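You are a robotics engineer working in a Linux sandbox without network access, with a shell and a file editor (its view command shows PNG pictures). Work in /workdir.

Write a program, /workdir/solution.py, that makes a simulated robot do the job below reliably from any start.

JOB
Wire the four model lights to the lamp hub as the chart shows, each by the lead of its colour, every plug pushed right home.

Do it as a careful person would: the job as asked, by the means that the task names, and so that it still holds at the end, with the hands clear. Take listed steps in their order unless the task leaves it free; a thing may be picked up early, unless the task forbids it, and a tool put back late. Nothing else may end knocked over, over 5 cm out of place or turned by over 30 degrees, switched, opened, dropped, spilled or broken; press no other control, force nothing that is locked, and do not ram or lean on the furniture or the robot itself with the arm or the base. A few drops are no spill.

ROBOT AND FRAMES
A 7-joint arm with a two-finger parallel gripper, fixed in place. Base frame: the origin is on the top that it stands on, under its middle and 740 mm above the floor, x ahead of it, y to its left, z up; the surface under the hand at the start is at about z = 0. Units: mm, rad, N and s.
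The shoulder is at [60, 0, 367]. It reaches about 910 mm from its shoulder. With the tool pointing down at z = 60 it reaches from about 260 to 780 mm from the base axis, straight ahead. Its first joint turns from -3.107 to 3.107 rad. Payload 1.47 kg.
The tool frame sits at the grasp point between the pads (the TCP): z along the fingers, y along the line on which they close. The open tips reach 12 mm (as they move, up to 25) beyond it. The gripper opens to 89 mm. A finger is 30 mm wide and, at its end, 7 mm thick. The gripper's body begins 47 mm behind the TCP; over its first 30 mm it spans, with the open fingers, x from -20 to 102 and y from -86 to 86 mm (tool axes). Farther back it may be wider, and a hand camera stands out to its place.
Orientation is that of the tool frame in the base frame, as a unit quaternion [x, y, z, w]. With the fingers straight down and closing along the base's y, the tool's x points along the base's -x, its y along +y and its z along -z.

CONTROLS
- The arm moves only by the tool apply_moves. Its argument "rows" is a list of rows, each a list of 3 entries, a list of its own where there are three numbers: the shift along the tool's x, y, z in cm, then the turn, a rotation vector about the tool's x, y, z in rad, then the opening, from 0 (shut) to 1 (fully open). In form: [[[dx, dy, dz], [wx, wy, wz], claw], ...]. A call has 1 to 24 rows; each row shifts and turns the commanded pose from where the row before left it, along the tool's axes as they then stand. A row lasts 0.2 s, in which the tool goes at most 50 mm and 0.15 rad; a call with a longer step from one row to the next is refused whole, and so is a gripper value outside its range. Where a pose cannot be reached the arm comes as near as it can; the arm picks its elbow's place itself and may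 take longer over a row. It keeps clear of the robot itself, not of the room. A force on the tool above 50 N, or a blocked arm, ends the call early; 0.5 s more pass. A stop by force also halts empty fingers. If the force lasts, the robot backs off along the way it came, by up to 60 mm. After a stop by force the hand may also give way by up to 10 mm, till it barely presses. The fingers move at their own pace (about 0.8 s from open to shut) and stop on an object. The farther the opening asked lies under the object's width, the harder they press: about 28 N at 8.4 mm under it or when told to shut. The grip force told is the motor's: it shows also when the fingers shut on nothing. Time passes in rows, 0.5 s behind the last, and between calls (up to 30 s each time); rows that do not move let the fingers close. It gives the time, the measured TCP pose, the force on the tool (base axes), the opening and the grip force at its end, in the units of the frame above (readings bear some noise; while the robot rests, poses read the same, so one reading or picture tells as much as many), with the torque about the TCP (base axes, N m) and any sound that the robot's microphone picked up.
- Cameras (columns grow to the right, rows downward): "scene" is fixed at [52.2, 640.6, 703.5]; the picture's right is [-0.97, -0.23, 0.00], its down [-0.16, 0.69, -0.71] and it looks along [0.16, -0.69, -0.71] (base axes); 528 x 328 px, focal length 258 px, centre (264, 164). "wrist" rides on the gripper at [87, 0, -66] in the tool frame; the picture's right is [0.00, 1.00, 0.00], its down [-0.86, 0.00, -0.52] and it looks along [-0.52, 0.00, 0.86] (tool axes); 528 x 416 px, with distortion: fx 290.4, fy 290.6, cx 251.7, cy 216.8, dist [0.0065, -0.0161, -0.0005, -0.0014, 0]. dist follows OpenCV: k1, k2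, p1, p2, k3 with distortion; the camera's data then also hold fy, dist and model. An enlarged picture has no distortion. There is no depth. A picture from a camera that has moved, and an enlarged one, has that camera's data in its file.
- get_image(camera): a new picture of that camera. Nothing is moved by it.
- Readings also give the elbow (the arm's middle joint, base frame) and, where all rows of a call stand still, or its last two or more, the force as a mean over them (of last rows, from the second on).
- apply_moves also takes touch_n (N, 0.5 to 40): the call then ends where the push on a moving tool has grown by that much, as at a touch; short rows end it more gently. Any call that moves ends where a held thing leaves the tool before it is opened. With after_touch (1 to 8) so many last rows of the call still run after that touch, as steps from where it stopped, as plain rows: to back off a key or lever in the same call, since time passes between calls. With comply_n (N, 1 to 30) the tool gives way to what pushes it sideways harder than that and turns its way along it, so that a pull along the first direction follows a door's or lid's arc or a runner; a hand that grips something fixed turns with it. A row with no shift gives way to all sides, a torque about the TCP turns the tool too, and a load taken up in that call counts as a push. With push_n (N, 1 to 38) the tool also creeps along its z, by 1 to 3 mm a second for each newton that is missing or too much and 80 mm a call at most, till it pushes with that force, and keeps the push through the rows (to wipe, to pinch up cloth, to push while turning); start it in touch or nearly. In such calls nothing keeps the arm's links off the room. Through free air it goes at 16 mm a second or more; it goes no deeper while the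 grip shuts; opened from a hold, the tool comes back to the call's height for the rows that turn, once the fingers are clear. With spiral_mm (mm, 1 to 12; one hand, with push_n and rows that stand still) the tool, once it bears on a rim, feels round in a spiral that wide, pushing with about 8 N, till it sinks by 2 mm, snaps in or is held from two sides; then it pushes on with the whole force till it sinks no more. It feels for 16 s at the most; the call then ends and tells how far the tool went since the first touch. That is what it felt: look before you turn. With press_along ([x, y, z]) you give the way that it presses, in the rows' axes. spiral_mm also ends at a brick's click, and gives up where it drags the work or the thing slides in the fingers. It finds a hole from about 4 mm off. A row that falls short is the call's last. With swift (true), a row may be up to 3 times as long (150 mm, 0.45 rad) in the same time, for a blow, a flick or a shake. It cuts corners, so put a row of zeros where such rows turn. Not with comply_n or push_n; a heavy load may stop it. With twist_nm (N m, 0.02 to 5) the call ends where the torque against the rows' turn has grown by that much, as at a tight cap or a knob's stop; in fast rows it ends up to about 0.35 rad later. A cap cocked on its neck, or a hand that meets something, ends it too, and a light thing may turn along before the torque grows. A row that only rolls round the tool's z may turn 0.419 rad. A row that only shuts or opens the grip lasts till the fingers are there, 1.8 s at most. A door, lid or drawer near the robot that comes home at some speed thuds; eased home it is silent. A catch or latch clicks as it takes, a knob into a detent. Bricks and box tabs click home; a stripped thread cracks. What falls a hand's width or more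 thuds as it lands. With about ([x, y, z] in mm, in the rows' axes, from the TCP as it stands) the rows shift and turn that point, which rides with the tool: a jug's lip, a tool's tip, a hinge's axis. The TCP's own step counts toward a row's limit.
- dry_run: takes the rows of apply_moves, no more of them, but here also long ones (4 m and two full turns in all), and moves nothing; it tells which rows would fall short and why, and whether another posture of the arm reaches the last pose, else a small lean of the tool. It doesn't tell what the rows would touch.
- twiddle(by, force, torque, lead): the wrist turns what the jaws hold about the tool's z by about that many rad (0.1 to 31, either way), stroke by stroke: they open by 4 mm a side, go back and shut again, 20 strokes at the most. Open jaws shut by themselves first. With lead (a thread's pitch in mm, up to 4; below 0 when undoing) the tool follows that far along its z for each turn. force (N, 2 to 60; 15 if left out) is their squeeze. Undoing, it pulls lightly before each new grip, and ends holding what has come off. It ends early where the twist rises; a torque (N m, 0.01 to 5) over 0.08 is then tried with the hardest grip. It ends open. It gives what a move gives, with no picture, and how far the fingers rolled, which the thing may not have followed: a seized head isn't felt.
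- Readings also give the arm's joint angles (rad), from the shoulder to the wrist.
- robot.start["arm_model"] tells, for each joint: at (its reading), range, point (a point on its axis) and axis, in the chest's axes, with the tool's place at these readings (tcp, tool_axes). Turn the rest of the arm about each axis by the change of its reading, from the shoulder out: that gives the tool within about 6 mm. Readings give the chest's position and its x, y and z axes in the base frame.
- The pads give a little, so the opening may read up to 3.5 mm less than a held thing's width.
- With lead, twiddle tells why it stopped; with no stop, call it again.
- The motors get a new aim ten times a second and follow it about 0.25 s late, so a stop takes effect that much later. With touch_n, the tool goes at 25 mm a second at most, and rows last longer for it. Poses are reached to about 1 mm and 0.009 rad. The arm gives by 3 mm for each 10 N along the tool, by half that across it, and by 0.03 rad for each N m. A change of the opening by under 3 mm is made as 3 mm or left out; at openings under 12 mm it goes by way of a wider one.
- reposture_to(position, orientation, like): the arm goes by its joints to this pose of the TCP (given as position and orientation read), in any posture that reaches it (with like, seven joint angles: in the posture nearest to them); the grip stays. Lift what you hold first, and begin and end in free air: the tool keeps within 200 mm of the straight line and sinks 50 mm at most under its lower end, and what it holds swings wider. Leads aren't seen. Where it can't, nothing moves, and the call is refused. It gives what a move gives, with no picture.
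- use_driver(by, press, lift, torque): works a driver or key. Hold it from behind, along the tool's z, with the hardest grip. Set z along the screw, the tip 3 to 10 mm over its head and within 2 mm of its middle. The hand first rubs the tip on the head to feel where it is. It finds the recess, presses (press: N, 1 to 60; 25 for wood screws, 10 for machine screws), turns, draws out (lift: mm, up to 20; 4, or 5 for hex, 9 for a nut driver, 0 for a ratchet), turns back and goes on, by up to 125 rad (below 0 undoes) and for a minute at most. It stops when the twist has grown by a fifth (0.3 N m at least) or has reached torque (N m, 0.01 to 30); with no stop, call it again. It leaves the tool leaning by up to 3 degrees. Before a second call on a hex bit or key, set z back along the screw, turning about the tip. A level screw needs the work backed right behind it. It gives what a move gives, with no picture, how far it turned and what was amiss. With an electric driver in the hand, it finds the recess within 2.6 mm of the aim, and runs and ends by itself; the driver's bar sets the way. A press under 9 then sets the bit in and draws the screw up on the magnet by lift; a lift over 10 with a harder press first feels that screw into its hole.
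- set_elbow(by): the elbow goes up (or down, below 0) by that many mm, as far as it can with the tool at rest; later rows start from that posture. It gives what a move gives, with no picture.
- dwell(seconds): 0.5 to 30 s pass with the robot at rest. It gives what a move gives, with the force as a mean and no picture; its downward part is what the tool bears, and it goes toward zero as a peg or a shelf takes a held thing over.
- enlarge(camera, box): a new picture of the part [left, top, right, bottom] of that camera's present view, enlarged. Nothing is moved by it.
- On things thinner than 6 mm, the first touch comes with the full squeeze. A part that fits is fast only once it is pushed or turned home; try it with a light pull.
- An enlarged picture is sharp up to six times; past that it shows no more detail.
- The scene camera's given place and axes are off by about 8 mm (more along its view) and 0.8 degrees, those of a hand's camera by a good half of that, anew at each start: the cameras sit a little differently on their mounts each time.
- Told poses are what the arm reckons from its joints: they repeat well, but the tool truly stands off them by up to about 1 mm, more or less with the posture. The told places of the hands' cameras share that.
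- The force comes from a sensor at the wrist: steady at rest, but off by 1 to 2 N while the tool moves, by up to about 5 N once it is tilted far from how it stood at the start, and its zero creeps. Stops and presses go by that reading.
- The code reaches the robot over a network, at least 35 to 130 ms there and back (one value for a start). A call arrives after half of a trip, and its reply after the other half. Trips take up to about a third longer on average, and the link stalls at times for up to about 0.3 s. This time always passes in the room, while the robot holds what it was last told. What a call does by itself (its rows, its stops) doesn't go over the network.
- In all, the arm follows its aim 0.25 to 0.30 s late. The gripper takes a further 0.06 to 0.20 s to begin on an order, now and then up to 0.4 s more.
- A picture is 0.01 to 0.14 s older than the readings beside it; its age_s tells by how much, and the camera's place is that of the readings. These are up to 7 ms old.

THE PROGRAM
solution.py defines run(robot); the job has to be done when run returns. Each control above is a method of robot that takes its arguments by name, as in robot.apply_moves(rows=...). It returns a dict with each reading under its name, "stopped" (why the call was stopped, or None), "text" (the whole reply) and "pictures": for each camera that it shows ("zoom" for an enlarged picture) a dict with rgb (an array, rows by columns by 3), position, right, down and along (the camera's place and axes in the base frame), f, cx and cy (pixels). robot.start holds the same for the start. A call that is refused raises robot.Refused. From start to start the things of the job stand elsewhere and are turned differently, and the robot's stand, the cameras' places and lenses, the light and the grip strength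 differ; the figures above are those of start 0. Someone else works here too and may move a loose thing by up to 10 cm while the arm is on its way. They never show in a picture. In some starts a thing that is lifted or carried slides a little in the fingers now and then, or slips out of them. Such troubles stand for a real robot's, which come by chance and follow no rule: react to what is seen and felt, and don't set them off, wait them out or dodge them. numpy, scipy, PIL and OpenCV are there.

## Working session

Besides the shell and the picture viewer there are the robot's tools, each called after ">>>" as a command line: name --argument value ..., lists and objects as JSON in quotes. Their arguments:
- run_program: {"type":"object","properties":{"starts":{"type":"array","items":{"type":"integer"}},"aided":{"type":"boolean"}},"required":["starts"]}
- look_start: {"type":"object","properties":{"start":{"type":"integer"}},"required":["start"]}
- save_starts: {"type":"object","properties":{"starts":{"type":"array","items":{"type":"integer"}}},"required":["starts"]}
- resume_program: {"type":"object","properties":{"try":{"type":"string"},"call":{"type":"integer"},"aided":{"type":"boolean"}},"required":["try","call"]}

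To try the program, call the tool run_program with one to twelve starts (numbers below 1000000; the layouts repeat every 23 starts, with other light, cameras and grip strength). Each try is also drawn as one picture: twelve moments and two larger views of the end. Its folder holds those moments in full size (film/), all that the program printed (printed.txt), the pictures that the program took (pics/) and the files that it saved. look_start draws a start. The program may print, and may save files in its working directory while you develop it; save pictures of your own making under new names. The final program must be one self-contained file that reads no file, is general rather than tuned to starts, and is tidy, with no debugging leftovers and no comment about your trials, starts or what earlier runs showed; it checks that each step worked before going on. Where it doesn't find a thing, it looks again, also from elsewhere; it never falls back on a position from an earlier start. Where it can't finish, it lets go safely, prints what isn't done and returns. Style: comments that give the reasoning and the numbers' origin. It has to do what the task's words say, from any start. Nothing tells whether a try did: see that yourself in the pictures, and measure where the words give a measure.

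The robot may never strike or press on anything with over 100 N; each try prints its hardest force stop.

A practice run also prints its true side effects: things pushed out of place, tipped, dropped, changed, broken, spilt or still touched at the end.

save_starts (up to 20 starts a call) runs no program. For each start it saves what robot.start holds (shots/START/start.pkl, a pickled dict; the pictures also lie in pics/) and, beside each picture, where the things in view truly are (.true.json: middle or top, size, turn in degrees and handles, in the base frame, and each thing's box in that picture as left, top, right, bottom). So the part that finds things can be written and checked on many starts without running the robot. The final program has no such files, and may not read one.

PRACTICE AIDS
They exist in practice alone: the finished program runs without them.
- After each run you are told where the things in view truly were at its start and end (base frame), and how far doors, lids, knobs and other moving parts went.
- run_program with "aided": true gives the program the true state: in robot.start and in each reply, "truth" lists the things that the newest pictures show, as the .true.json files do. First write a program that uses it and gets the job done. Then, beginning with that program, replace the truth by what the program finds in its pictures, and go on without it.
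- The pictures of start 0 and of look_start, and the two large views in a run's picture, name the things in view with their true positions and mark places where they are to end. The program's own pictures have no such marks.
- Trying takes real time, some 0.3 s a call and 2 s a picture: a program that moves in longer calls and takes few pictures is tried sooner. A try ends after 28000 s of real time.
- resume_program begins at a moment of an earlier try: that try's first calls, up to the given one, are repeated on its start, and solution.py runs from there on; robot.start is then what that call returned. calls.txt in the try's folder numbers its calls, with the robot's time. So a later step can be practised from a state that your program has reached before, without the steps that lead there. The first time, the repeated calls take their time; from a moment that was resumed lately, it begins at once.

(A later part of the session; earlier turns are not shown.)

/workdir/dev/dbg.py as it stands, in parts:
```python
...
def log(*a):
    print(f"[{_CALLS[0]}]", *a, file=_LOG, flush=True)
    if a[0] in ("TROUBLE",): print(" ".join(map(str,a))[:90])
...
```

View /workdir/v/a.png

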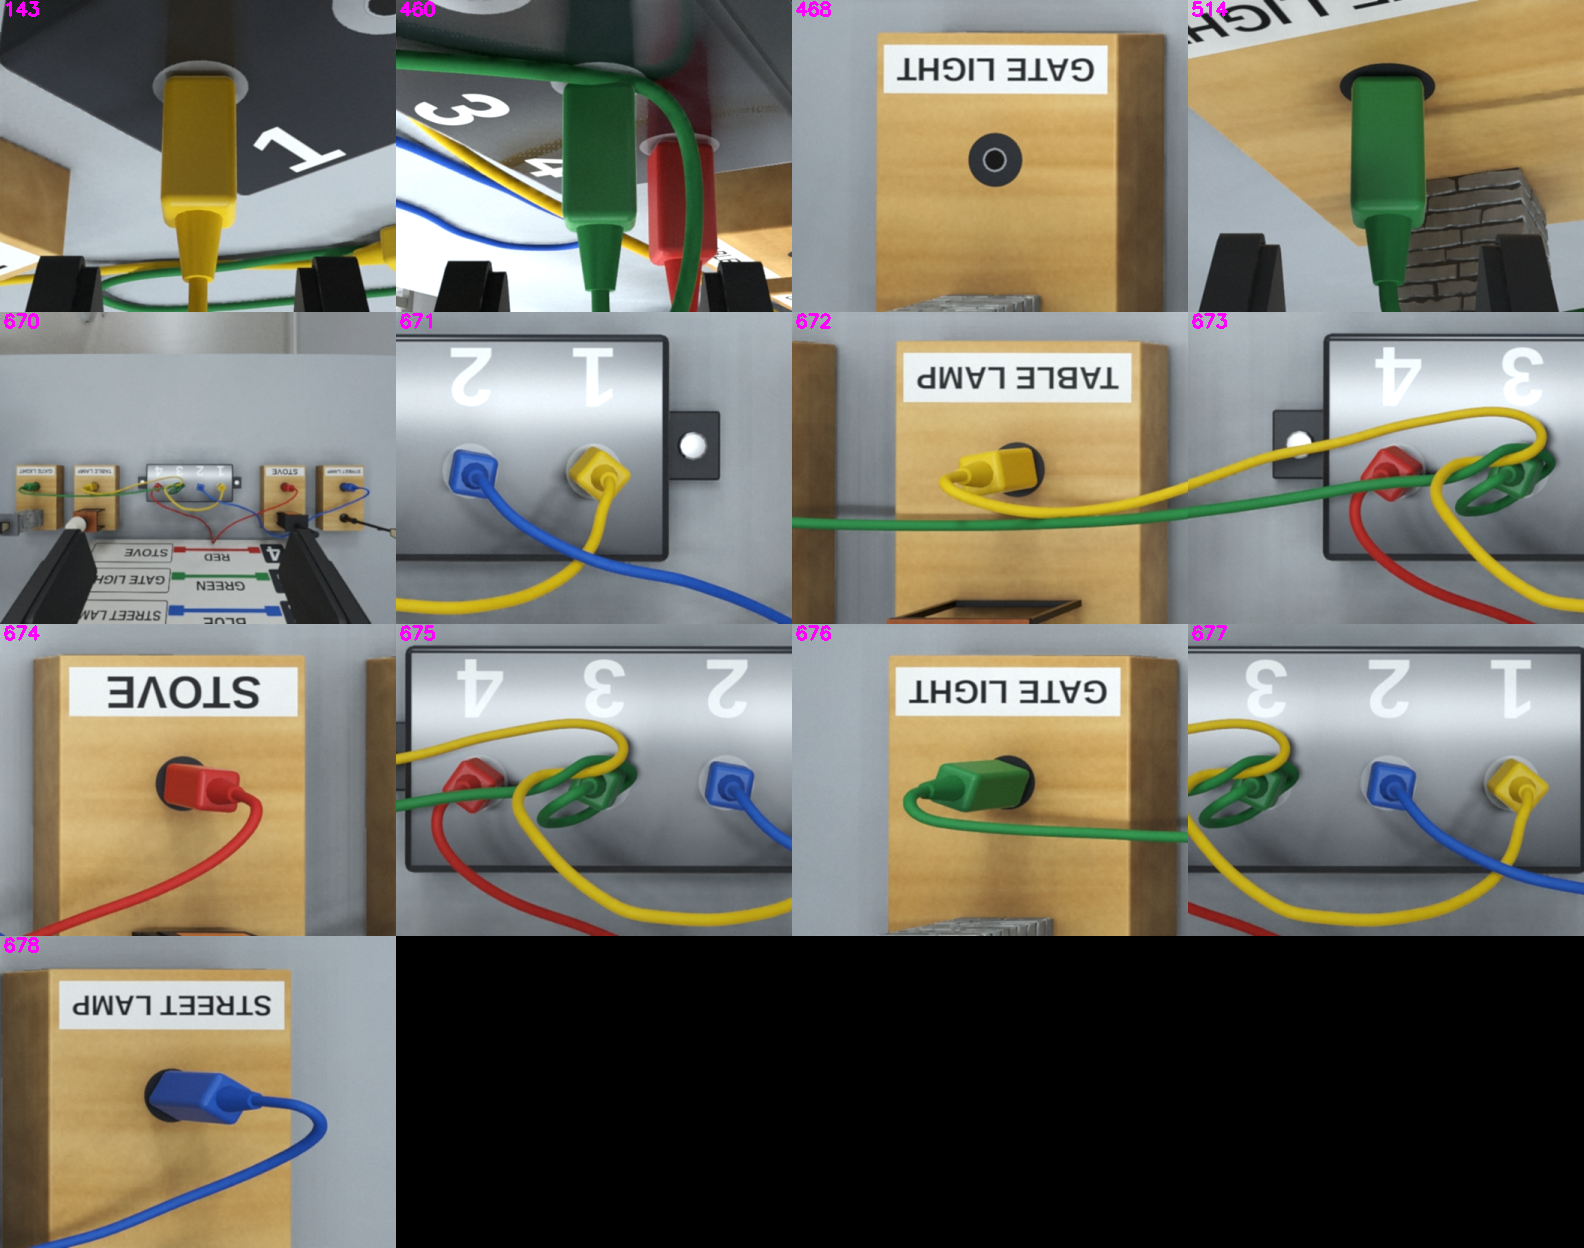

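```bash
cd /workdir && cat > dev/gaps.py <<'E'
import sys,glob,re,numpy as np
R=[]
for pre in sys.argv[1:]:
  for d in sorted(glob.glob(f'runs/{pre}_*')):
    tr=None;k=0
    for l in open(d+'/log.txt'):
        t=l.split()
        if t[1]=='==': end=t[2]+t[3];k=0
        if t[1]=='press': tr=[(float(a),float(b),bool(s)) for a,b,s in re.findall(r'(-?[\d.]+):(-?\d+)/\d+(S?)',l)]
        if t[1]=='seated':
            n=[float(x) for x in re.findall(r'-?\d+\.?\d*',l.split('seated')[1])]
            si=[i for i,x in enumerate(tr) if x[2]]
            R.append((n[2],n[3],tr[-1][0],tr[-1][1],max(x[1] for x in tr[:si[0]+1]) if si else -1,tr[si[0]][0] if si else -9,k,d[5:8]+d[14:],end,t[0])); k+=1
A=np.array([r[:7] for r in R]); F=A[A[:,6]==0]
print(len(F),'seated',np.percentile(F[:,0],[1,10,50,90,99]),'trace',np.percentile(F[:,2],[1,10,50,90,99]),'corr',np.corrcoef(F[:,0],F[:,2])[0,1])
for lo,hi in ((0,15),(15,19),(19,23),(23,40)):
    m=(F[:,3]>=lo)&(F[:,3]<hi); print('lastF',lo,hi,m.sum(),F[m,0].mean().round(2),F[m,0].std().round(2))
for lo,hi in ((-20,0),(0,3),(3,6),(6,20)):
    x=F[:,3]-F[:,4]; m=(x>=lo)&(x<hi); print('last-peak',lo,hi,m.sum(),F[m,0].mean().round(2),F[m,0].std().round(2))
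for r in R:
    if r[0]>.85 or r[2]>1.5 or r[6] or r[4]<0: print(r)
E
python3 dev/gaps.py 042 044 047
```

```text
222 seated [-0.4   -0.2    0.1    0.7    1.974] trace [-1.595 -0.5    0.2    1.     2.458] corr 0.47727931662753426
lastF 0 15 17 0.06 0.23
lastF 15 19 117 0.19 0.37
lastF 19 23 70 0.15 0.34
lastF 23 40 18 0.53 1.06
last-peak -20 0 15 0.1 0.31
last-peak 0 3 85 0.16 0.33
last-peak 3 6 64 0.22 0.46
last-peak 6 20 56 0.17 0.31
(2.7, 0.9, 2.2, 18.0, 15.0, 2.3, 0, '04249', '11', '[699]')
(0.2, 0.85, -1.9, 25.0, -1, -9, 1, '04249', '11', '[721]')
(1.1, 0.98, 0.9, 19.0, 18.0, 1.4, 0, '04268', '22', '[520]')
(1.0, 0.62, 1.6, 20.0, 19.0, 1.9, 0, '04268', '27', '[596]')
(0.9, 1.0, 1.3, 22.0, 16.0, 1.8, 0, '04270', '06', '[198]')
(0.9, 1.0, 0.7, 22.0, 18.0, 0.6, 0, '04452', '11', '[570]')
(0.1, 0.78, 2.3, 15.0, 12.0, 3.5, 0, '04453', '27', '[486]')
(2.1, 0.63, 2.5, 26.0, -1, -9, 0, '04756', '22', '[654]')
(0.1, 0.64, -0.2, 23.0, 18.0, 0.2, 1, '04756', '22', '[666]')
(1.2, 0.71, 0.2, 27.0, 26.0, 0.5, 0, '04756', '27', '[748]')
(0.8, 1.0, 1.7, 17.0, 13.0, 2.0, 0, '04756', '14', '[914]')
(0.9, 1.0, 0.2, 19.0, 19.0, 0.6, 0, '04757', '00', '[121]')
(0.9, 1.0, 0.7, 16.0, 12.0, 0.7, 0, '04758', '00', '[143]')
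(4.0, 1.0, 2.6, 28.0, -1, -9, 0, '04758', '06', '[275]')
(0.5, 1.0, 0.7, 23.0, 17.0, 0.8, 1, '04758', '06', '[287]')
(1.1, 1.0, -0.3, 19.0, 18.0, 0.8, 0, '04758', '33', '[343]')
(0.0, 0.92, 2.6, 26.0, 25.0, 2.5, 0, '04758', '22', '[460]')
(1.5, 1.0, 1.2, 25.0, 22.0, 1.2, 0, '04758', '14', '[641]')
(-0.1, 1.0, -0.9, 18.0, -1, -9, 1, '04758', '14', '[663]')
(1.1, 0.77, 0.6, 17.0, 11.0, 0.7, 0, '04762', '22', '[419]')
(0.5, 0.73, 2.3, 23.0, 11.0, 2.9, 0, '04762', '27', '[473]')
(0.4, 0.98, 1.6, 20.0, 17.0, 1.6, 0, '04767', '22', '[571]')
```

```bash
cd /workdir; ls; wc -l src/*.py; cat mk.sh; cat dev/dbg.py
```

```text
__pycache__
dev
fits.pkl
log.txt
mk.sh
mont.py
pics
runs
shots
solution.py
src
start0
v
   73 src/a_head.py
  105 src/b_pic.py
  216 src/c_arm.py
  112 src/d_sockets.py
   53 src/e_chart.py
  151 src/f_plugs.py
  101 src/g_bench.py
  227 src/h_plan.py
  568 src/i_job.py
 1606 total
cd /workdir; cat src/*.py dev/dbg.py $1 > solution.py; python3 -m py_compile solution.py && wc -l solution.py


import pickle
_LOG = open("log.txt", "w")
_CALLS = [0]
def log(*a):
    print(f"[{_CALLS[0]}]", *a, file=_LOG, flush=True)
    if a[0] in ("TROUBLE",): print(" ".join(map(str,a))[:90])
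def extra(reply):
    return [l for l in reply['text'].split('\n') if not l.startswith(('time','position','orient','ft_f','moment','gripper_w','grasp_f','joint','elbow','chest'))]
def save(arm, bench, hues, lights):
    pickle.dump((arm.mount, arm.gains, bench.sockets, bench.front, hues, lights), open('cal.pkl', 'wb'))
    log("cal", arm.mount[:3].round(1), bench.hub.round(1), np.round(hues), lights)
np.set_printoptions(precision=2, suppress=True, linewidth=200)
class _Counted:
    def __init__(s, r): s._r = r
    def __getattr__(s, k):
        v = getattr(s._r, k)
        if k in ('start', 'Refused') or not callable(v): return v
        def f(**kw):
            _CALLS[0] += 1
            return v(**kw)
        return f
_run = run
def run(robot):
    _run(_Counted(robot))
_PICS = []
_look = Arm.look
def look(self, *a, **k):
    p = _look(self, *a, **k); p.data['n'] = len(_PICS); _PICS.append(_CALLS[0]); return p
Arm.look = look
_fit = fit_plug
_FITS = open('fits.pkl', 'wb')
def fit_plug(picture, hue, guess, spread, *a, **k):
    r = _fit(picture, hue, guess, spread, *a, **k)
    import sys
    pickle.dump(dict(call=_CALLS[0], pics=[picture.data['n']], hue=hue, guess=guess, spread=spread, result=r, who=sys._getframe(1).f_code.co_name), _FITS); _FITS.flush()
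    return r
def checkpoint(w, lead, number):
    log("==", lead, number)
    pickle.dump((w.arm.mount, w.arm.gains, w.bench.sockets, w.bench.front, w.hues, w.lights, set(w.standing), w.hand.aim_error, w.arm.opening), open(f'state_{_CALLS[0]}.pkl', 'wb'))
_run0 = run
def run(robot):
    pickle.dump({k: v for k, v in robot.start.items() if k != 'pictures'}, open('start.pkl', 'wb'))
    _run0(robot)
```

```bash
cd /workdir; cat src/a_head.py src/b_pic.py src/c_arm.py
```

```text
"""Wire four model lights to the lamp hub as the chart shows.

The plugs lie flat and the sockets face up, so each plug has to be turned by
90 degrees in the hand's pitch: it is taken with the hand leaning far over
behind it, and stands upright once the hand leans the other way.  A plug that
the hand cannot lean over is first moved to a better place, gripped from above.

Everything is found with the wrist camera, whose mounting error is fitted from
several views of the sockets.  Lengths are in mm, angles in rad, forces in N.
"""
import collections
import contextlib
import itertools

import cv2
import numpy as np
from scipy.optimize import least_squares, linear_sum_assignment
from scipy.spatial import cKDTree
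from scipy.spatial.transform import Rotation

UP = np.array([0.0, 0.0, 1.0])
DEG = np.pi / 180

# The parts, as measured in enlarged pictures.
SOCKET_Z = 28.0          # top of the hub and of the lights' bases
SOCKET_RADIUS = 9.0      # the disc round each hole
PORT_PITCH = 40.0
LABEL_AHEAD = 28.0       # a light's label, in front of its socket
CHART_BEHIND = 105.0     # the chart's foot lies at least this far behind the sockets
CHART_LEAN = 20 * DEG
TABLE_AHEAD = 270.0      # the table's edge, in front of the sockets
PLUG_HALF = 6.5          # the body is 13 mm square ...
BODY_LENGTH = 26.0       # ... and this long; a plug's origin is the middle of its front
EDGE_RADIUS = 2.0
PIN_LENGTH = 9.0
BOOT_LENGTH = 11.0
BOOT_RADII = (4.25, 2.5)
CORD_RADIUS = 1.6

# The robot.
FULL_OPENING = 88.8
CAMERA_TILT = 31 * DEG   # the lean at which the wrist camera looks straight down
LEVER = 300.0            # mm that weigh as much as one rad in the kinematics
HIGH = 360.0             # a change of posture may sink 50 mm and must still clear the 265 mm chart


class Trouble(Exception):
    """A step did not work; the caller tries again or gives up."""


def unit(v):
    return np.asarray(v, float) / np.linalg.norm(v)


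def heading(angle):
    """Level unit vector(s) at that angle from the base's x."""
    angle = np.asarray(angle, float)
    return np.stack([np.cos(angle), np.sin(angle), np.zeros_like(angle)], -1)


def bearing(v):
    v = np.asarray(v, float)
    return np.arctan2(v[..., 1], v[..., 0])


def wrapped(angle):
    return (angle + np.pi) % (2 * np.pi) - np.pi


def at_height(point, z):
    return np.array([point[0], point[1], z], float)


# --------------------------------------------------------------------------
# Pictures
# --------------------------------------------------------------------------

class Picture:
    """A wrist picture with its camera's geometry.

    `mount` corrects the told pose of the camera (shift and rotation vector in
    the camera's own axes); `gains` make the grey table neutral.
    """

    def __init__(self, data, mount=np.zeros(6), gains=np.ones(3)):
        self.data = data
        self.rgb = (np.asarray(data["rgb"], np.float32) * gains).astype(np.float32)
        self.f = np.array([data["f"], data.get("fy", data["f"])], float)
        self.centre = np.array([data["cx"], data["cy"]], float)
        self.dist = np.array(data.get("dist", np.zeros(5)), float)
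        self.remount(mount)

    def remount(self, mount):
        told = np.column_stack([self.data[k] for k in ("right", "down", "along")])
        self.eye = np.asarray(self.data["position"], float) + told @ mount[:3]
        self.axes = told @ Rotation.from_rotvec(mount[3:]).as_matrix()

    def project(self, points):
        d = (np.asarray(points, float) - self.eye) @ self.axes
        xy = d[..., :2] / np.maximum(d[..., 2:], 1e-3)
        xy = np.clip(xy, -2, 2)      # far outside the picture the lens model folds back
        x, y = xy[..., 0], xy[..., 1]
        k1, k2, p1, p2, k3 = self.dist
        r = np.minimum(x * x + y * y, 2.0)
        radial = 1 + r * (k1 + r * (k2 + r * k3))
        xy = np.stack([x * radial + 2 * p1 * x * y + p2 * (r + 2 * x * x),
                       y * radial + 2 * p2 * x * y + p1 * (r + 2 * y * y)], -1)
        return self.centre + self.f * xy

    def rays(self, pixels):
        camera = np.array([[self.f[0], 0, self.centre[0]], [0, self.f[1], self.centre[1]], [0, 0, 1]])
        pixels = np.asarray(pixels, float)
        xy = cv2.undistortPoints(pixels.reshape(-1, 1, 2), camera, self.dist).reshape(pixels.shape)
        return np.concatenate([xy, np.ones_like(xy[..., :1])], -1) @ self.axes.T

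    def on_plane(self, pixels, point, normal=UP):
        rays = self.rays(pixels)
        return self.eye + rays * ((point - self.eye) @ normal / (rays @ normal))[..., None]

    def scale(self, point):
        """Pixels per mm at that point."""
        return self.f[0] / ((np.asarray(point) - self.eye) @ self.axes[:, 2])

    def inside(self, pixels, margin=0):
        height, width = self.rgb.shape[:2]
        return ((pixels >= margin) & (pixels <= np.array([width, height]) - 1 - margin)).all(-1)

    def sample(self, pixels, layer=None):
        """Values at a 2-D array of pixel places; zero outside the picture."""
        return cv2.remap(self.rgb if layer is None else layer, np.asarray(pixels, np.float32), None,
                         cv2.INTER_LINEAR)

    def flatten(self, grid, step, layer=None):
        """The picture as it lies on a grid of points, `step` apart."""
        layer = self.rgb if layer is None else layer
        shrink = self.scale(grid[grid.shape[0] // 2, grid.shape[1] // 2]) * step
        if shrink > 1.5:
            layer = cv2.GaussianBlur(layer, (0, 0), 0.4 * shrink)
        return self.sample(self.project(grid), layer)


def plane_grid(middle, half_width, half_height, step, right=(1, 0, 0), down=(0, 1, 0)):
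    cols = np.arange(-round(half_width / step), round(half_width / step) + 1) * step
    rows = np.arange(-round(half_height / step), round(half_height / step) + 1) * step
    return middle + cols[None, :, None] * np.array(right) + rows[:, None, None] * np.array(down)


def grey_gains(rgb):
    """Channel gains that take the cast off the table, the commonest pale thing in an overview."""
    pixels = np.asarray(rgb, float).reshape(-1, 3)
    top = pixels.max(1)
    pale = (np.ptp(pixels, axis=1) < 0.25 * top) & (top > 0.6 * np.median(top)) & (top < 250)
    tint = np.median(pixels[pale] / pixels[pale].mean(1, keepdims=True), 0)
    return 1 / tint


def hue_saturation_value(rgb):
    return cv2.split(cv2.cvtColor(rgb, cv2.COLOR_RGB2HSV))


def ring_mean(layer, inner, outer):
    """Mean of a layer over a ring (radii in pixels) round every pixel."""
    span = np.arange(-int(outer), int(outer) + 1)
    radius = np.hypot(*np.meshgrid(span, span))
    kernel = ((radius >= inner) & (radius <= outer)).astype(np.float32)
    return cv2.filter2D(layer.astype(np.float32), -1, kernel / kernel.sum())


def peaks(score, least, apart):
    """Row and column of the local maxima above `least`, the best first."""
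    top = cv2.dilate(score, np.ones((2 * apart + 1, 2 * apart + 1), np.uint8))
    found = []
    for place in sorted(map(tuple, np.argwhere((score >= top) & (score > least))), key=lambda p: -score[p]):
        if all(np.hypot(place[0] - r, place[1] - c) > apart for r, c in found):
            found.append(place)
    return found


# --------------------------------------------------------------------------
# The arm.  A pose is (x, y, z, yaw, lean): the fingers always close along a
# level line, the camera side faces `yaw`, and `lean` tips the fingers that way.
# --------------------------------------------------------------------------

def tool_axes(pose):
    pose = np.asarray(pose, float)
    ahead, cos, sin = heading(pose[..., 3]), np.cos(pose[..., 4:]), np.sin(pose[..., 4:])
    x, z = ahead * cos + UP * sin, ahead * sin - UP * cos
    return np.stack([x, np.cross(z, x), z], -1)


def rotation_vector(matrix):
    return Rotation.from_matrix(matrix).as_rotvec()


def pose_with(in_tool, place, yaw, lean):
    """The pose(s) that bring a point of the hand to `place`."""
    place = np.asarray(place, float)
    shape = np.broadcast_shapes(place.shape[:-1], np.shape(yaw), np.shape(lean))
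    pose = np.zeros(shape + (5,))
    pose[..., 3], pose[..., 4] = yaw, lean
    pose[..., :3] = place - (tool_axes(pose) @ np.asarray(in_tool, float)[..., None])[..., 0]
    return pose


def shifted(pose, by):
    return pose + np.concatenate([by, np.zeros(np.shape(by)[:-1] + (2,))], -1)


def in_steps(start, waypoints, mm, rad):
    """Poses along straight pieces, at most that far apart (also for a batch of paths)."""
    for end in waypoints:
        change = end - start
        count = max(np.linalg.norm(change[..., :3], axis=-1).max() / mm,
                    np.linalg.norm(change[..., 3:], axis=-1).max() / rad, 1)
        for part in np.linspace(0, 1, int(np.ceil(count)) + 1)[1:]:
            yield start + part * change
        start = end


class Chain:
    """The arm's kinematics, for many postures at once."""

    def __init__(self, start):
        model, chest = start["arm_model"], np.array(start["chest position"], float)
        self.points = np.array(model["point"]) + chest
        self.axes = np.array([unit(axis) for axis in model["axis"]])
        self.cross = np.cross(np.eye(3), self.axes[:, None])
        self.zero = np.array(model["at"], float)
        self.tcp = np.array(model["tcp"]) + chest
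        self.tool = Rotation.from_matrix(np.array(model["tool_axes"]).T).as_matrix()
        self.low, self.high = np.array(model["range"], float).T

    def forward(self, q):
        """TCP, tool axes, and a point and direction of each joint's axis."""
        turn, shift = np.broadcast_to(np.eye(3), (len(q), 3, 3)), np.zeros((len(q), 3))
        points, axes = np.empty((2, len(q), 7, 3))
        for j, angle in enumerate((q - self.zero).T[..., None, None]):
            points[:, j], axes[:, j] = turn @ self.points[j] + shift, turn @ self.axes[j]
            cross = self.cross[j]
            turn = turn @ (np.eye(3) + np.sin(angle) * cross + (1 - np.cos(angle)) * (cross @ cross))
            shift = points[:, j] - turn @ self.points[j]
        return turn @ self.tcp + shift, turn @ self.tool, points, axes

    def toward(self, q, pose, third=None):
        """The least change of the joints toward a pose, as the robot's controller takes it,
        and the miss before it.  `third` asks for an angle of joint 3, which swings the elbow."""
        tcp, tool, points, axes = self.forward(q)
        turn = rotation_vector(tool_axes(pose) @ tool.transpose(0, 2, 1))
        miss = np.hstack([(pose[..., :3] - tcp) / LEVER, turn])
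        jacobian = np.concatenate([np.cross(axes, tcp[:, None] - points) / LEVER, axes], -1)
        if third is not None:
            miss = np.column_stack([miss, third - q[:, 2]])
            jacobian = np.concatenate([jacobian, np.broadcast_to(np.eye(7)[:, 2:3], (len(q), 7, 1))], -1)
        normal = jacobian.transpose(0, 2, 1) @ jacobian + 2e-4 * np.eye(miss.shape[1])
        change = (jacobian @ np.linalg.solve(normal, miss[..., None]))[..., 0]
        change *= 0.4 / np.maximum(np.abs(change).max(1, keepdims=True), 0.4)
        return change, LEVER * np.linalg.norm(miss[:, :6], axis=1)

    def margin(self, q):
        return np.minimum(q - self.low, self.high - q).min(-1)

    def reserve(self, q):
        """How much farther the wrist could get from the shoulder before the elbow is straight."""
        joints = self.forward(q)[2][:, [1, 3, 5]]
        upper, fore, span = np.linalg.norm(joints - np.roll(joints, -1, 1), axis=2).T
        return upper + fore - span

    def postures(self, pose, thirds=(0, -0.4, 0.4, -0.8, 0.8)):
        """Elbow-up postures that reach a pose, the least swung first."""
        thirds = np.array(thirds, float)
        azimuth = bearing(pose[:3] - self.points[0])
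        q = np.tile([azimuth, 0, 0, 1.5, 0, 1.5, wrapped(azimuth - pose[3])], (len(thirds), 1))
        for _ in range(40):
            change, miss = self.toward(q, pose, thirds)
            q = q + change
        q[:, 6] = wrapped(q[:, 6])
        return q[(miss < 0.5) & (self.margin(q) > 0.05)]


class Arm:
    """Moves and pictures."""

    def __init__(self, robot):
        self.robot = robot
        self.chain = Chain(robot.start)
        self.mount, self.gains = np.zeros(6), np.ones(3)
        self.yaw, self.opening = 0.0, FULL_OPENING
        self.note(robot.start)
        self.lens = dict(robot.start["pictures"]["wrist"])
        self.camera_place = self.axes.T @ (np.array(self.lens["position"]) - self.tcp)
        self.camera_axes = {k: self.axes.T @ np.array(self.lens[k]) for k in ("right", "down", "along")}

    def note(self, reply):
        self.reply = reply
        self.tcp = np.array(reply["position"], float)
        self.axes = Rotation.from_quat(reply["orientation"]).as_matrix()
        self.force = np.array(reply["ft_force"], float)
        self.width = reply["gripper_width"]
        self.joints = np.array(reply["joint angles"], float)
        self.yaw += wrapped(bearing(self.axes[:, 1]) + np.pi / 2 - self.yaw)
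        lean = np.arctan2(self.axes[:, 2] @ heading(self.yaw), -self.axes[2, 2])
        self.pose = np.array([*self.tcp, self.yaw, lean])
        return reply

    def row(self, shift=(0, 0, 0), turn=(0, 0, 0)):
        return [[float(v) / 10 for v in shift], [float(v) for v in turn], self.opening / FULL_OPENING]

    def rows(self, poses):
        rows, tcp, axes = [], self.tcp, self.axes
        for pose in poses:
            rows.append(self.row(axes.T @ (pose[:3] - tcp), rotation_vector(axes.T @ tool_axes(pose))))
            tcp, axes = pose[:3], tool_axes(pose)
        return rows

    def can_follow(self, waypoints):
        """Ask the robot, which also keeps clear of its own body, whether a path is in reach."""
        try:
            rows = self.rows(in_steps(self.pose, waypoints, 150, 0.6))
            return "would fall short" not in self.robot.dry_run(rows=rows)["text"]
        except self.robot.Refused:
            return False

    def move(self, *waypoints, step=40.0, **options):
        """Go through the waypoints; False if something stopped the arm."""
        poses = list(in_steps(self.pose, waypoints, step, min(0.13, step / 200)))
        poses.append(poses[-1])      # a row at rest lets the arm settle
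        for first in range(0, len(poses), 24):
            part = poses[first:first + 24]
            rows, self.yaw = self.rows(part), part[-1][3]
            if self.note(self.robot.apply_moves(rows=rows, **options))["stopped"]:
                return False
            if np.linalg.norm(self.tcp - part[-1][:3]) > 8 or np.abs(self.axes - tool_axes(part[-1])).max() > 0.06:
                raise Trouble("the arm fell short of a pose")
        return True

    def go(self, *waypoints, **options):
        """A move that should meet nothing."""
        if not self.move(*waypoints, **options):
            raise Trouble(f"a move was {self.reply['stopped'].split(';')[0]}")

    def nudge(self, shift, turn=np.zeros(3)):
        """Shift and turn the commanded pose, which under load lies beyond the measured one."""
        self.note(self.robot.apply_moves(rows=[self.row(self.axes.T @ shift / 2, self.axes.T @ turn / 2)] * 2))

    def grip(self, opening):
        self.opening = float(opening)
        self.note(self.robot.apply_moves(rows=[self.row()]))

    def rest(self, seconds=0.5):
        self.note(self.robot.dwell(seconds=seconds))

    def fly(self, pose, posture=None):
        """Take the empty hand to a high pose, by the joints."""
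        if posture is None:
            postures = self.chain.postures(pose)
            if not len(postures):
                raise Trouble("a pose is out of reach")
            posture = postures[0]
        if self.tcp[2] < HIGH - 5:
            with contextlib.suppress(Trouble):      # as high as the arm gets in this posture
                self.go(shifted(self.pose, (HIGH - self.tcp[2]) * UP))
        self.yaw = pose[3]      # yaw is counted on past a half turn, so that routes say which way round
        try:
            self.note(self.robot.reposture_to(
                position=pose[:3].tolist(), like=posture.tolist(),
                orientation=Rotation.from_matrix(tool_axes(pose)).as_quat().tolist()))
        except self.robot.Refused as refusal:
            raise Trouble(f"a change of posture was refused: {refusal}")
        self.rest()

    def viewpoint(self, target, distance, yaw, lean):
        """The pose from which the camera sees `target` in the middle of its picture."""
        return pose_with(self.camera_place + distance * self.camera_axes["along"], target, yaw, lean)

    def outlook(self):
        """The camera's present geometry, without taking a picture."""
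        told = {k: self.axes @ axis for k, axis in self.camera_axes.items()}
        return Picture({**self.lens, **told, "position": self.tcp + self.axes @ self.camera_place}, self.mount)

    def look(self, points=None, border=0.0):
        """A wrist picture; with `points`, one enlarged to show them and `border` mm round them."""
        if points is None:
            data = self.robot.get_image(camera="wrist")["pictures"]["wrist"]
        else:
            view, points = self.outlook(), np.reshape(points, (-1, 3))
            pixels, size = view.project(points), np.array(view.rgb.shape[1::-1])
            need = np.ptp(pixels, axis=0) + 2 * border * view.scale(points).max()
            box = size * np.clip((need / size).max(), 1 / 6, 1)
            corner = np.clip((pixels.min(0) + pixels.max(0) - box) / 2, 0, size - box)
            box = [int(v) for v in (*corner, *(corner + box))]
            data = self.robot.enlarge(camera="wrist", box=box)["pictures"]["zoom"]
        return Picture(data, self.mount, self.gains)
```

```bash
cd /workdir; sed -n 1,330p src/i_job.py
```

```text
# --------------------------------------------------------------------------
# The job
# --------------------------------------------------------------------------

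PUSH = 26.0          # a plug begins to slide in the fingers at about 27 N
LEDGE_PUSH = 40.0    # more than the stiffest plug takes, and short of the robot's stop at 50 N
GIVE = 0.6           # mm that the arm and the pads yield for each newton
LYING_THERE = (0.5, 15, 15, 1, 0.005)    # a fit's spread for a plug whose height and lean are known
RIGID = (0.05, 3, 10, 0.005, 0.002)      # ... and for one whose distance and lean are known
# Places for a grip from above, behind the plug's front, with their costs: from the whole body to the boot or pin alone.
GRIPS = {13: 0.0, 3: 0.3, 24: 0.3, -7: 0.8, 34: 0.8, 43: 1.8, -17: 2.2}

# A plug on the table: its pose, whether the hand can lean over it untouched, and its grips from above, the best first.
Loose = collections.namedtuple("Loose", "plug free grips")


def high_view(arm, target, yaw, lean):
    """A pose at the safe height from which the camera looks at the target."""
    near, far = (arm.viewpoint(target, distance, yaw, lean) for distance in (0, 1))
    return arm.viewpoint(target, (HIGH - near[2]) / (far[2] - near[2]), yaw, lean)


def find_row(arm):
    """Look down on the table from several places until the hub and the lights beside it are seen."""
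    for azimuth, radius in ((20, 500), (0, 450), (50, 500), (-30, 500), (85, 450), (-65, 450)):
        try:
            arm.fly(arm.viewpoint(radius * heading(azimuth * DEG), 600, (azimuth + 90) * DEG, CAMERA_TILT))
        except Trouble:
            continue
        picture = arm.look()
        arm.gains = grey_gains(picture.data["rgb"])
        picture = Picture(picture.data, arm.mount, arm.gains)
        ports = find_ports(picture)
        if ports is not None:
            square = np.cross(unit(ports[-1] - ports[0]), UP)
            counts = [len(find_lights(picture, side * square)) for side in (1, -1)]
            if counts[0] != counts[1]:
                yield ports.mean(0), square if counts[0] > counts[1] else -square


def survey(arm, hub, front):
    """Measure the sockets and the camera's mounting, and read the chart.
    Gives the bench, and for each port its lead's hue and the number of its light's socket."""
    yaw, right = bearing(front), np.cross(UP, front)
    for ahead in (20, 110, -40):      # from some places the hub mirrors a lamp
        arm.fly(high_view(arm, hub + ahead * front, yaw, CAMERA_TILT))
        pictures = [arm.look()]
        ports, lights = find_ports(pictures[0]), find_lights(pictures[0], front)
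        if ports is not None and len(lights) == len(ports):
            break
    else:
        raise Trouble("not all the sockets are in view")
    sockets = np.array([*sorted(ports, key=right.dot), *sorted(lights, key=right.dot)])
    labels = [arm.look(socket + 10 * front, 45) for socket in sockets[4:]]
    # Turns about two axes tell the camera's offset from the sockets' places, and near views its offset in depth.
    for turn, lean in ((0, 0), (50, 20), (0, -15), (-90, 5), (180, 31), (180, 55)):
        pose = high_view(arm, hub, yaw + turn * DEG, lean * DEG)
        if len(arm.chain.postures(pose)):
            arm.fly(pose)
            pictures.append(arm.look())
            near = arm.viewpoint(hub, 200, *pose[3:])
            if lean < 10 and arm.can_follow([near]):
                arm.go(near)
                pictures.append(arm.look())
    arm.mount, sockets = calibrate(pictures + labels, sockets, arm.mount)
    bench = Bench(sockets, heading(bearing(sockets[3] - sockets[0]) - np.pi / 2))
    names = [label_print(picture, socket, bench.front) for picture, socket in zip(labels, sockets[4:])]
    arm.fly(arm.viewpoint(bench.spot(0, -170, 220), 430, yaw, -14 * DEG))
    hues, lights = read_chart(arm.look(bench.spot(np.array([-330, 330]), -160, 130)), bench.hub, bench.front, names)
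    return bench, hues, 4 + lights


class Hand:
    """Takes, moves and inserts single plugs."""

    def __init__(self, arm, bench, hues):
        self.arm, self.bench, self.hues = arm, bench, hues
        self.aim_error = 0.0      # along the camera's view, as felt at the last sockets
        self.way_back = []        # poses that lead a held plug back to where it lay

    def holding(self):
        return self.arm.opening == 0 and self.arm.width > 4

    def carry(self, *waypoints, tug=8):
        """Move a held plug, slowly enough to stop at a tug if its cord catches.
        The force reads up to 5 N off while the hand tilts."""
        for pose in waypoints:
            self.way_back.append(self.arm.pose)
            self.arm.go(pose, step=25, touch_n=tug)
            if not self.holding():
                raise Trouble("the plug slipped out of the fingers")

    def withdraw(self):
        """Part the fingers, draw back along them and rise toward the open middle of the table."""
        arm = self.arm
        arm.grip(STRADDLE)
        back = shifted(arm.pose, -30 * arm.axes[:, 2] + 10 * UP)
        high = np.r_[at_height((back[:3] + self.bench.spot(0, 100)) / 2, HIGH), back[3], back[4] / 2]
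        with contextlib.suppress(Trouble):
            arm.go(back, step=15)
            arm.go(shifted(back, 70 * UP), high)

    def give_up(self):
        """Put a held plug back where it lay, and get clear."""
        arm = self.arm
        if self.holding():
            for pose in [*self.way_back[:0:-1], shifted(self.way_back[0], 10 * UP)]:
                with contextlib.suppress(Trouble):
                    arm.move(pose, step=25)
            with contextlib.suppress(Trouble):
                arm.move(self.way_back[0], step=2, touch_n=3)
        if arm.tcp[2] < HIGH - 5:
            self.withdraw()

    # ---- from the table

    def approach(self, hue, plug, posture, flip, near_pose):
        """Come down on a plug and measure it from two places; `near_pose` gives the second from its pose.
        Gives the plug and the share of its outline that was seen."""
        arm, bench, views = self.arm, self.bench, []
        arm.grip(STRADDLE)
        arm.fly(high_over(beside(bench, plug, flip)), posture)
        for place in (lambda plug: beside(bench, plug, flip), near_pose):
            arm.go(place(plug))
            picture = arm.look(middle_of(plug), 45)
            # Someone may have moved the lead while the arm was on its way.
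            found = [p for p in spot_plugs(picture, hue, self.hues, middle_of(plug), 55) if abs(wrapped(p[3] - plug[3])) < 0.5]
            if not found:
                raise Trouble("the plug is no longer where it was")
            guess = min(found, key=lambda p: np.linalg.norm(p[:2] - plug[:2]))
            guess[3] = plug[3] + wrapped(guess[3] - plug[3])
            plug, _ = fit_plug(picture, hue, guess, LYING_THERE)
            views.append((picture, middle_of(plug)))
        # A plug whose cord rests on something is tilted.  From the side that looks like a turn; from above it does not.
        tilted, _ = fit_plug(views[0][0], hue, plug_at(views[0][1], *plug[3:]), (0.5, 15, 15, 0.002, 0.3))
        crossing = least_squares(lambda place: np.concatenate(
            [(view.project(place) - view.project(middle)) * view.scale(place) for view, middle in views]), middle_of(plug)).x
        plug, share = fit_plug(picture, hue, plug_at(crossing, plug[3], tilted[4]), LYING_THERE)
        log("found", plug[:3].round(1), np.degrees(plug[3:]).round(1), round(share, 2), round(_, 2))
        return plug, share

    def flat(self, plug):
        return np.array([*plug[:2], self.bench.table + PLUG_HALF, plug[3], LYING])

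    def move_plug(self, hue, plug, back, posture, flip, goal):
        """Take a plug from above, that far behind its front, and set it down in another pose."""
        arm = self.arm
        plug, share = self.approach(hue, plug, posture, flip, lambda p: shifted(from_above(p, flip), 70 * UP))
        if share < 0.25 or not -5 < plug[2] < 80:
            raise Trouble("the plug is not clearly seen")
        if plug[2] < self.flat(plug)[2] + 5:      # within the views' error, its front rests on the table
            plug[2] = self.flat(plug)[2]
        grasp = from_above(plug, flip, back)
        arm.move(shifted(grasp, 40 * UP), shifted(grasp, 15 * UP), step=8, touch_n=4)
        if arm.reply["stopped"] or not arm.move(grasp, step=3, touch_n=4) and arm.tcp[2] > grasp[2] + 3:
            raise Trouble("a finger came down on something")
        arm.grip(0)
        self.way_back = [arm.pose]
        if not 4 < arm.width < 14.5:      # the pin, the boot or the body, and no cord beside it
            raise Trouble(f"the fingers shut to {arm.width:.1f} mm, not on a plug")
        down = from_above(goal, flip, back)
        self.carry(*way_to_move(self.bench, arm.pose, down), tug=4)
        self.way_back = [down]
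        arm.move(shifted(down, -3 * UP), step=2, touch_n=2)
        self.withdraw()

    def drag(self, plug):
        """Draw a plug that lies too near the row for a grip into the open, with the shut fingertips on its back."""
        arm, bench = self.arm, self.bench
        posture, stroke = plan_stroke(arm.chain, bench, HEEL, middle_of(plug) + PLUG_HALF * UP - 4 * bench.front, 70, 0)
        log("drag", stroke and np.degrees(stroke[0][3]).round())
        if not stroke:
            raise Trouble("the fingers have no room at the plug")
        above, first, last = stroke
        arm.grip(0)
        arm.fly(high_over(first), posture)
        arm.go(above)
        arm.go(shifted(first, 10 * UP), step=8, touch_n=4)
        if not arm.move(shifted(first, -8 * UP), step=1, touch_n=2):
            with contextlib.suppress(Trouble):      # the tips sink once they slide off the plug
                arm.move(shifted(arm.pose, (last - first)[:3]), step=4, push_n=3)
        arm.go(shifted(arm.pose, 100 * UP), step=15)

    def take(self, hue, plug, posture, lean):
        """Grip a lying plug with the hand leaning over it; gives the hold."""
        arm = self.arm
        plug, share = self.approach(hue, plug, posture, 0, lambda p: leaning_over(p, lean, 41))
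        if share < 0.5 or abs(plug[2] - self.flat(plug)[2]) > 4.5 or not -30 * DEG < plug[4] - LYING < 12 * DEG:
            raise Trouble("the plug is not seen to lie on the table")
        lean = min(lean, plug[4] - 22 * DEG)      # a plug whose tail is up needs less
        if not arm.move(leaning_over(self.flat(plug), lean, 18), leaning_over(self.flat(plug), lean, 6),
                        step=8, touch_n=4):
            raise Trouble("a finger came down on something")
        # The table, felt with the heel, tells the plug's distance better than a picture does.
        if arm.move(leaning_over(self.flat(plug), lean, -7), step=0.8, touch_n=2):
            raise Trouble("the table was not felt")
        table = (arm.tcp + arm.axes @ HEEL)[2]
        if table > self.bench.table + 2.6:      # the heel stands on a cord, and can grip above it
            table -= 2 * CORD_RADIUS
        arm.go(shifted(arm.pose, 1.0 * UP))
        arm.grip(0)
        self.way_back = [arm.pose]
        if not 10.5 < arm.width < 14.5:
            raise Trouble(f"the fingers shut to {arm.width:.1f} mm, not on a plug")
        # The fingers have centred the plug; it may have slid along between them.
        middle = arm.tcp + (plug[:3] - arm.tcp) @ heading(arm.yaw) * heading(arm.yaw)
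        tilt = (plug[4] - LYING) * (abs(plug[4] - LYING) > 3 * DEG)      # less is within the error of the views
        guess = np.r_[middle[:2], table + PLUG_HALF + max(BODY_LENGTH * np.sin(tilt), 0), arm.yaw, LYING + tilt]
        picture = arm.look(middle_of(guess), 28)
        plug, share = max((fit_plug(picture, hue, shifted(guess, slide * heading(arm.yaw)), RIGID)
                           for slide in (0, -5, 5)), key=lambda fit: fit[1])
        hold = hold_of(arm.pose, plug)
        log("hold", round(table, 1), arm.width, (tool_axes(guess).T @ (plug[:3] - guess[:3])).round(1), hold[0].round(1), np.degrees(hold[1]).round(1), round(share, 2))
        if share < 0.5 or not well_held(hold):
            raise Trouble("the plug is badly held")
        return hold

    # ---- into the socket

    def hold_seen(self, picture, hue, held):
        """The hold as a picture shows it, and the share of the plug's outline that was seen."""
        plug, share = fit_plug(picture, hue, held, RIGID)
        if share < 0.6 or abs(plug[2] - held[2]) > 1.5:      # it may have slid in the fingers
            slid = fit_plug(picture, hue, held, (0.5, 1, 5, 0.01, 0.03), (8, 4, 2.5, 1.5, 1))
            log("SLID", round(share, 2), (tool_axes(held).T @ (slid[0][:3] - held[:3])).round(1), np.degrees(slid[0][4]).round(1), round(slid[1], 2))
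            if slid[1] > share - 0.02:
                plug, share = slid
        return hold_of(self.arm.pose, plug), share

    def sight(self, hue, number, hold, yaw):
        """Come down toward a socket, measuring it and the held plug in the same pictures,
        so that the arm's and the camera's errors drop out.
        Gives the socket, the hold, and whether the plug's own cord hangs in the way."""
        arm, socket, sightings, covers, clearest = self.arm, self.bench.sockets[number], [], [], 0.0
        for height in (80, 45, 20):
            self.carry(pose_with(hold[0], socket + height * UP, yaw, -hold[1]))
            held = np.r_[arm.tcp + arm.axes @ hold[0], arm.yaw, arm.pose[4] + hold[1]]
            picture = arm.look([socket, along_plug(held, -32)], 15)
            pixel = socket_pixel(picture, socket, number < 4, 6)
            if pixel is not None:
                sightings.append((picture, pixel))
            covers.append(cords_on(picture, socket, 8, self.hues))
            seen, share = self.hold_seen(picture, hue, held)
            log("held", (tool_axes(arm.pose) @ (seen[0] - hold[0]) @ tool_axes(held)).round(1), round(share, 2), round(picture.scale(held[:3]), 1))
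            if share > max(clearest - 0.1, 0.35):      # low down, a cord may pass between the camera and the plug
                hold, clearest = seen, share
                if not well_held(hold):
                    raise Trouble("the plug has shifted in the fingers")
        if not clearest:
            raise Trouble("the held plug is not seen")
        # The survey, good to a millimetre or two, stands in for views that a cord spoils.
        found = least_squares(lambda place: np.concatenate(
            [(p.project(place) - pixel) / p.scale(place) / 0.15 for p, pixel in sightings] + [place - socket]), socket).x
        log("sight", (found - socket).round(1), len(sightings))
        log("covers", np.array(covers).T.round(2).tolist()) if np.max(covers) > 0.05 else None
        own = np.equal(self.hues, hue)
        if np.min(covers[1:], 0)[~own].max() > 0.1:      # one that only passes in front of it shifts with the view
            raise Trouble("another lead's cord lies on the socket")
        return found, hold, covers[-1][own].max() > 0.1

    def brush(self, socket, start, end, lean):
        """With the shut fingers, push the cords off a socket; the stroke's ends lie that far in front of it."""
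        arm, bench = self.arm, self.bench
        posture, stroke = plan_stroke(arm.chain, bench, TOE, socket + 1.2 * UP + start * bench.front, end - start, lean)
        log("brush", start, end, stroke and np.degrees(stroke[0][3]).round())
        if stroke:
            arm.grip(0)
            arm.fly(high_over(stroke[1]), posture)
            arm.go(stroke[0])
            arm.move(*stroke[1:], step=10, touch_n=4)
            arm.go(shifted(arm.pose, 100 * UP), step=15)

    def press(self, socket, travel, most):
        """Push straight down until a plug snaps home, `travel` mm from here, with at most about `most` N.
        Gives whether the pin is in the hole, and whether it snapped.

        Under load the arm gives sideways, by half as much as upward, and would jam the pin:
        so every step also steers against the side force and the tilt.
        A stiff plug is also twisted to and fro, which eases its friction."""
        arm, trace = self.arm, []
        rest, start, straight = arm.force, arm.tcp, arm.axes
        force, shifts, tilts = np.zeros((3, 3))
        twist, stalls, aim, touched, snapped, entered = 0.0, 0, travel, None, False, True
        for _ in range(45):
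            turn = (np.copysign(4 * DEG, -twist) - twist) * (force[2] > 16 and not snapped) * UP
            shift = (GIVE * at_height(force, 0) * (force[2] > 1.5) + np.cross(turn, arm.tcp - socket)
                     - min(2, GIVE * (most - force[2])) * UP)
            tilt = 0.7 * rotation_vector(straight @ arm.axes.T)
            arm.nudge(shift, tilt + turn)
            if arm.reply["stopped"]:      # the robot has backed off by itself
                return entered, snapped or "snap" in arm.reply["text"]
            shifts, tilts, twist = shifts + shift, tilts + tilt, twist + turn[2]
            straight = Rotation.from_rotvec(turn).as_matrix() @ straight
            force, gap = arm.force - rest, travel + (arm.tcp - start)[2]
            stalls += force[2] > most - 3 or gap - GIVE * force[2] > aim - 0.3
            aim = min(aim, gap - GIVE * force[2])
            trace.append("%.1f:%.0f/%.0f%s" % (gap, force[2], np.hypot(*force[:2]), "S" * ("snap" in arm.reply["text"])))
            if touched is None and force[2] > 2:
                touched = gap
            if force[2] > 13 and gap > PIN_LENGTH - 2 and touched - gap < 1.3:
                entered = False
            if not entered or snapped and (force[2] > 15 or gap < 0) or stalls > 7 or gap < -5:
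                break
            snapped |= "snap" in arm.reply["text"]      # one more step follows the snap
        log("press", *trace)
        snapped |= "snap" in arm.reply["text"]
        # Unload, or the arm would jump when the fingers part.
        limit = GIVE * np.abs(force) + 2
        arm.nudge(np.clip(arm.tcp - start - shifts, -limit, limit), np.clip(-tilts, -0.08, 0.08))
        return entered, snapped

    def bring(self, hue, number, errand, hold):
        """Bring a held plug over a socket on which no cord lies; gives the socket, the hold and the yaw."""
        arm, bench = self.arm, self.bench
        costs, _, yaws = plan_insertion(arm.chain, bench, arm.joints[None], arm.pose, hold, errand)
        yaws = yaws[costs < UNSAFE]
        for yaw in yaws[:6]:
            way = way_to_socket(bench, arm.pose, hold, errand, yaw)
            if arm.can_follow(way):
                break
            log("dry run refused", np.degrees(yaw).round())
        else:
            raise Trouble("no safe way to the socket was found")
        log("insert", costs[0].round(2), np.degrees([arm.yaw, yaw, bearing(errand.other - errand.socket)]).round())
        self.carry(*way[:-1])
        # The plug's own cord hangs down behind it, and swings aside when the hand turns.
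        for yaw in [yaw, *widest_yaws(arm.chain, bench, arm.joints, arm.pose, hold, errand.socket)]:
            log("yaw", np.degrees(yaw).round())
            self.carry(*(pose_with(hold[0], errand.socket + CARRY * UP, angle, -hold[1]) for angle in (arm.yaw, yaw)))
            socket, hold, in_the_way = self.sight(hue, number, hold, yaw)
```

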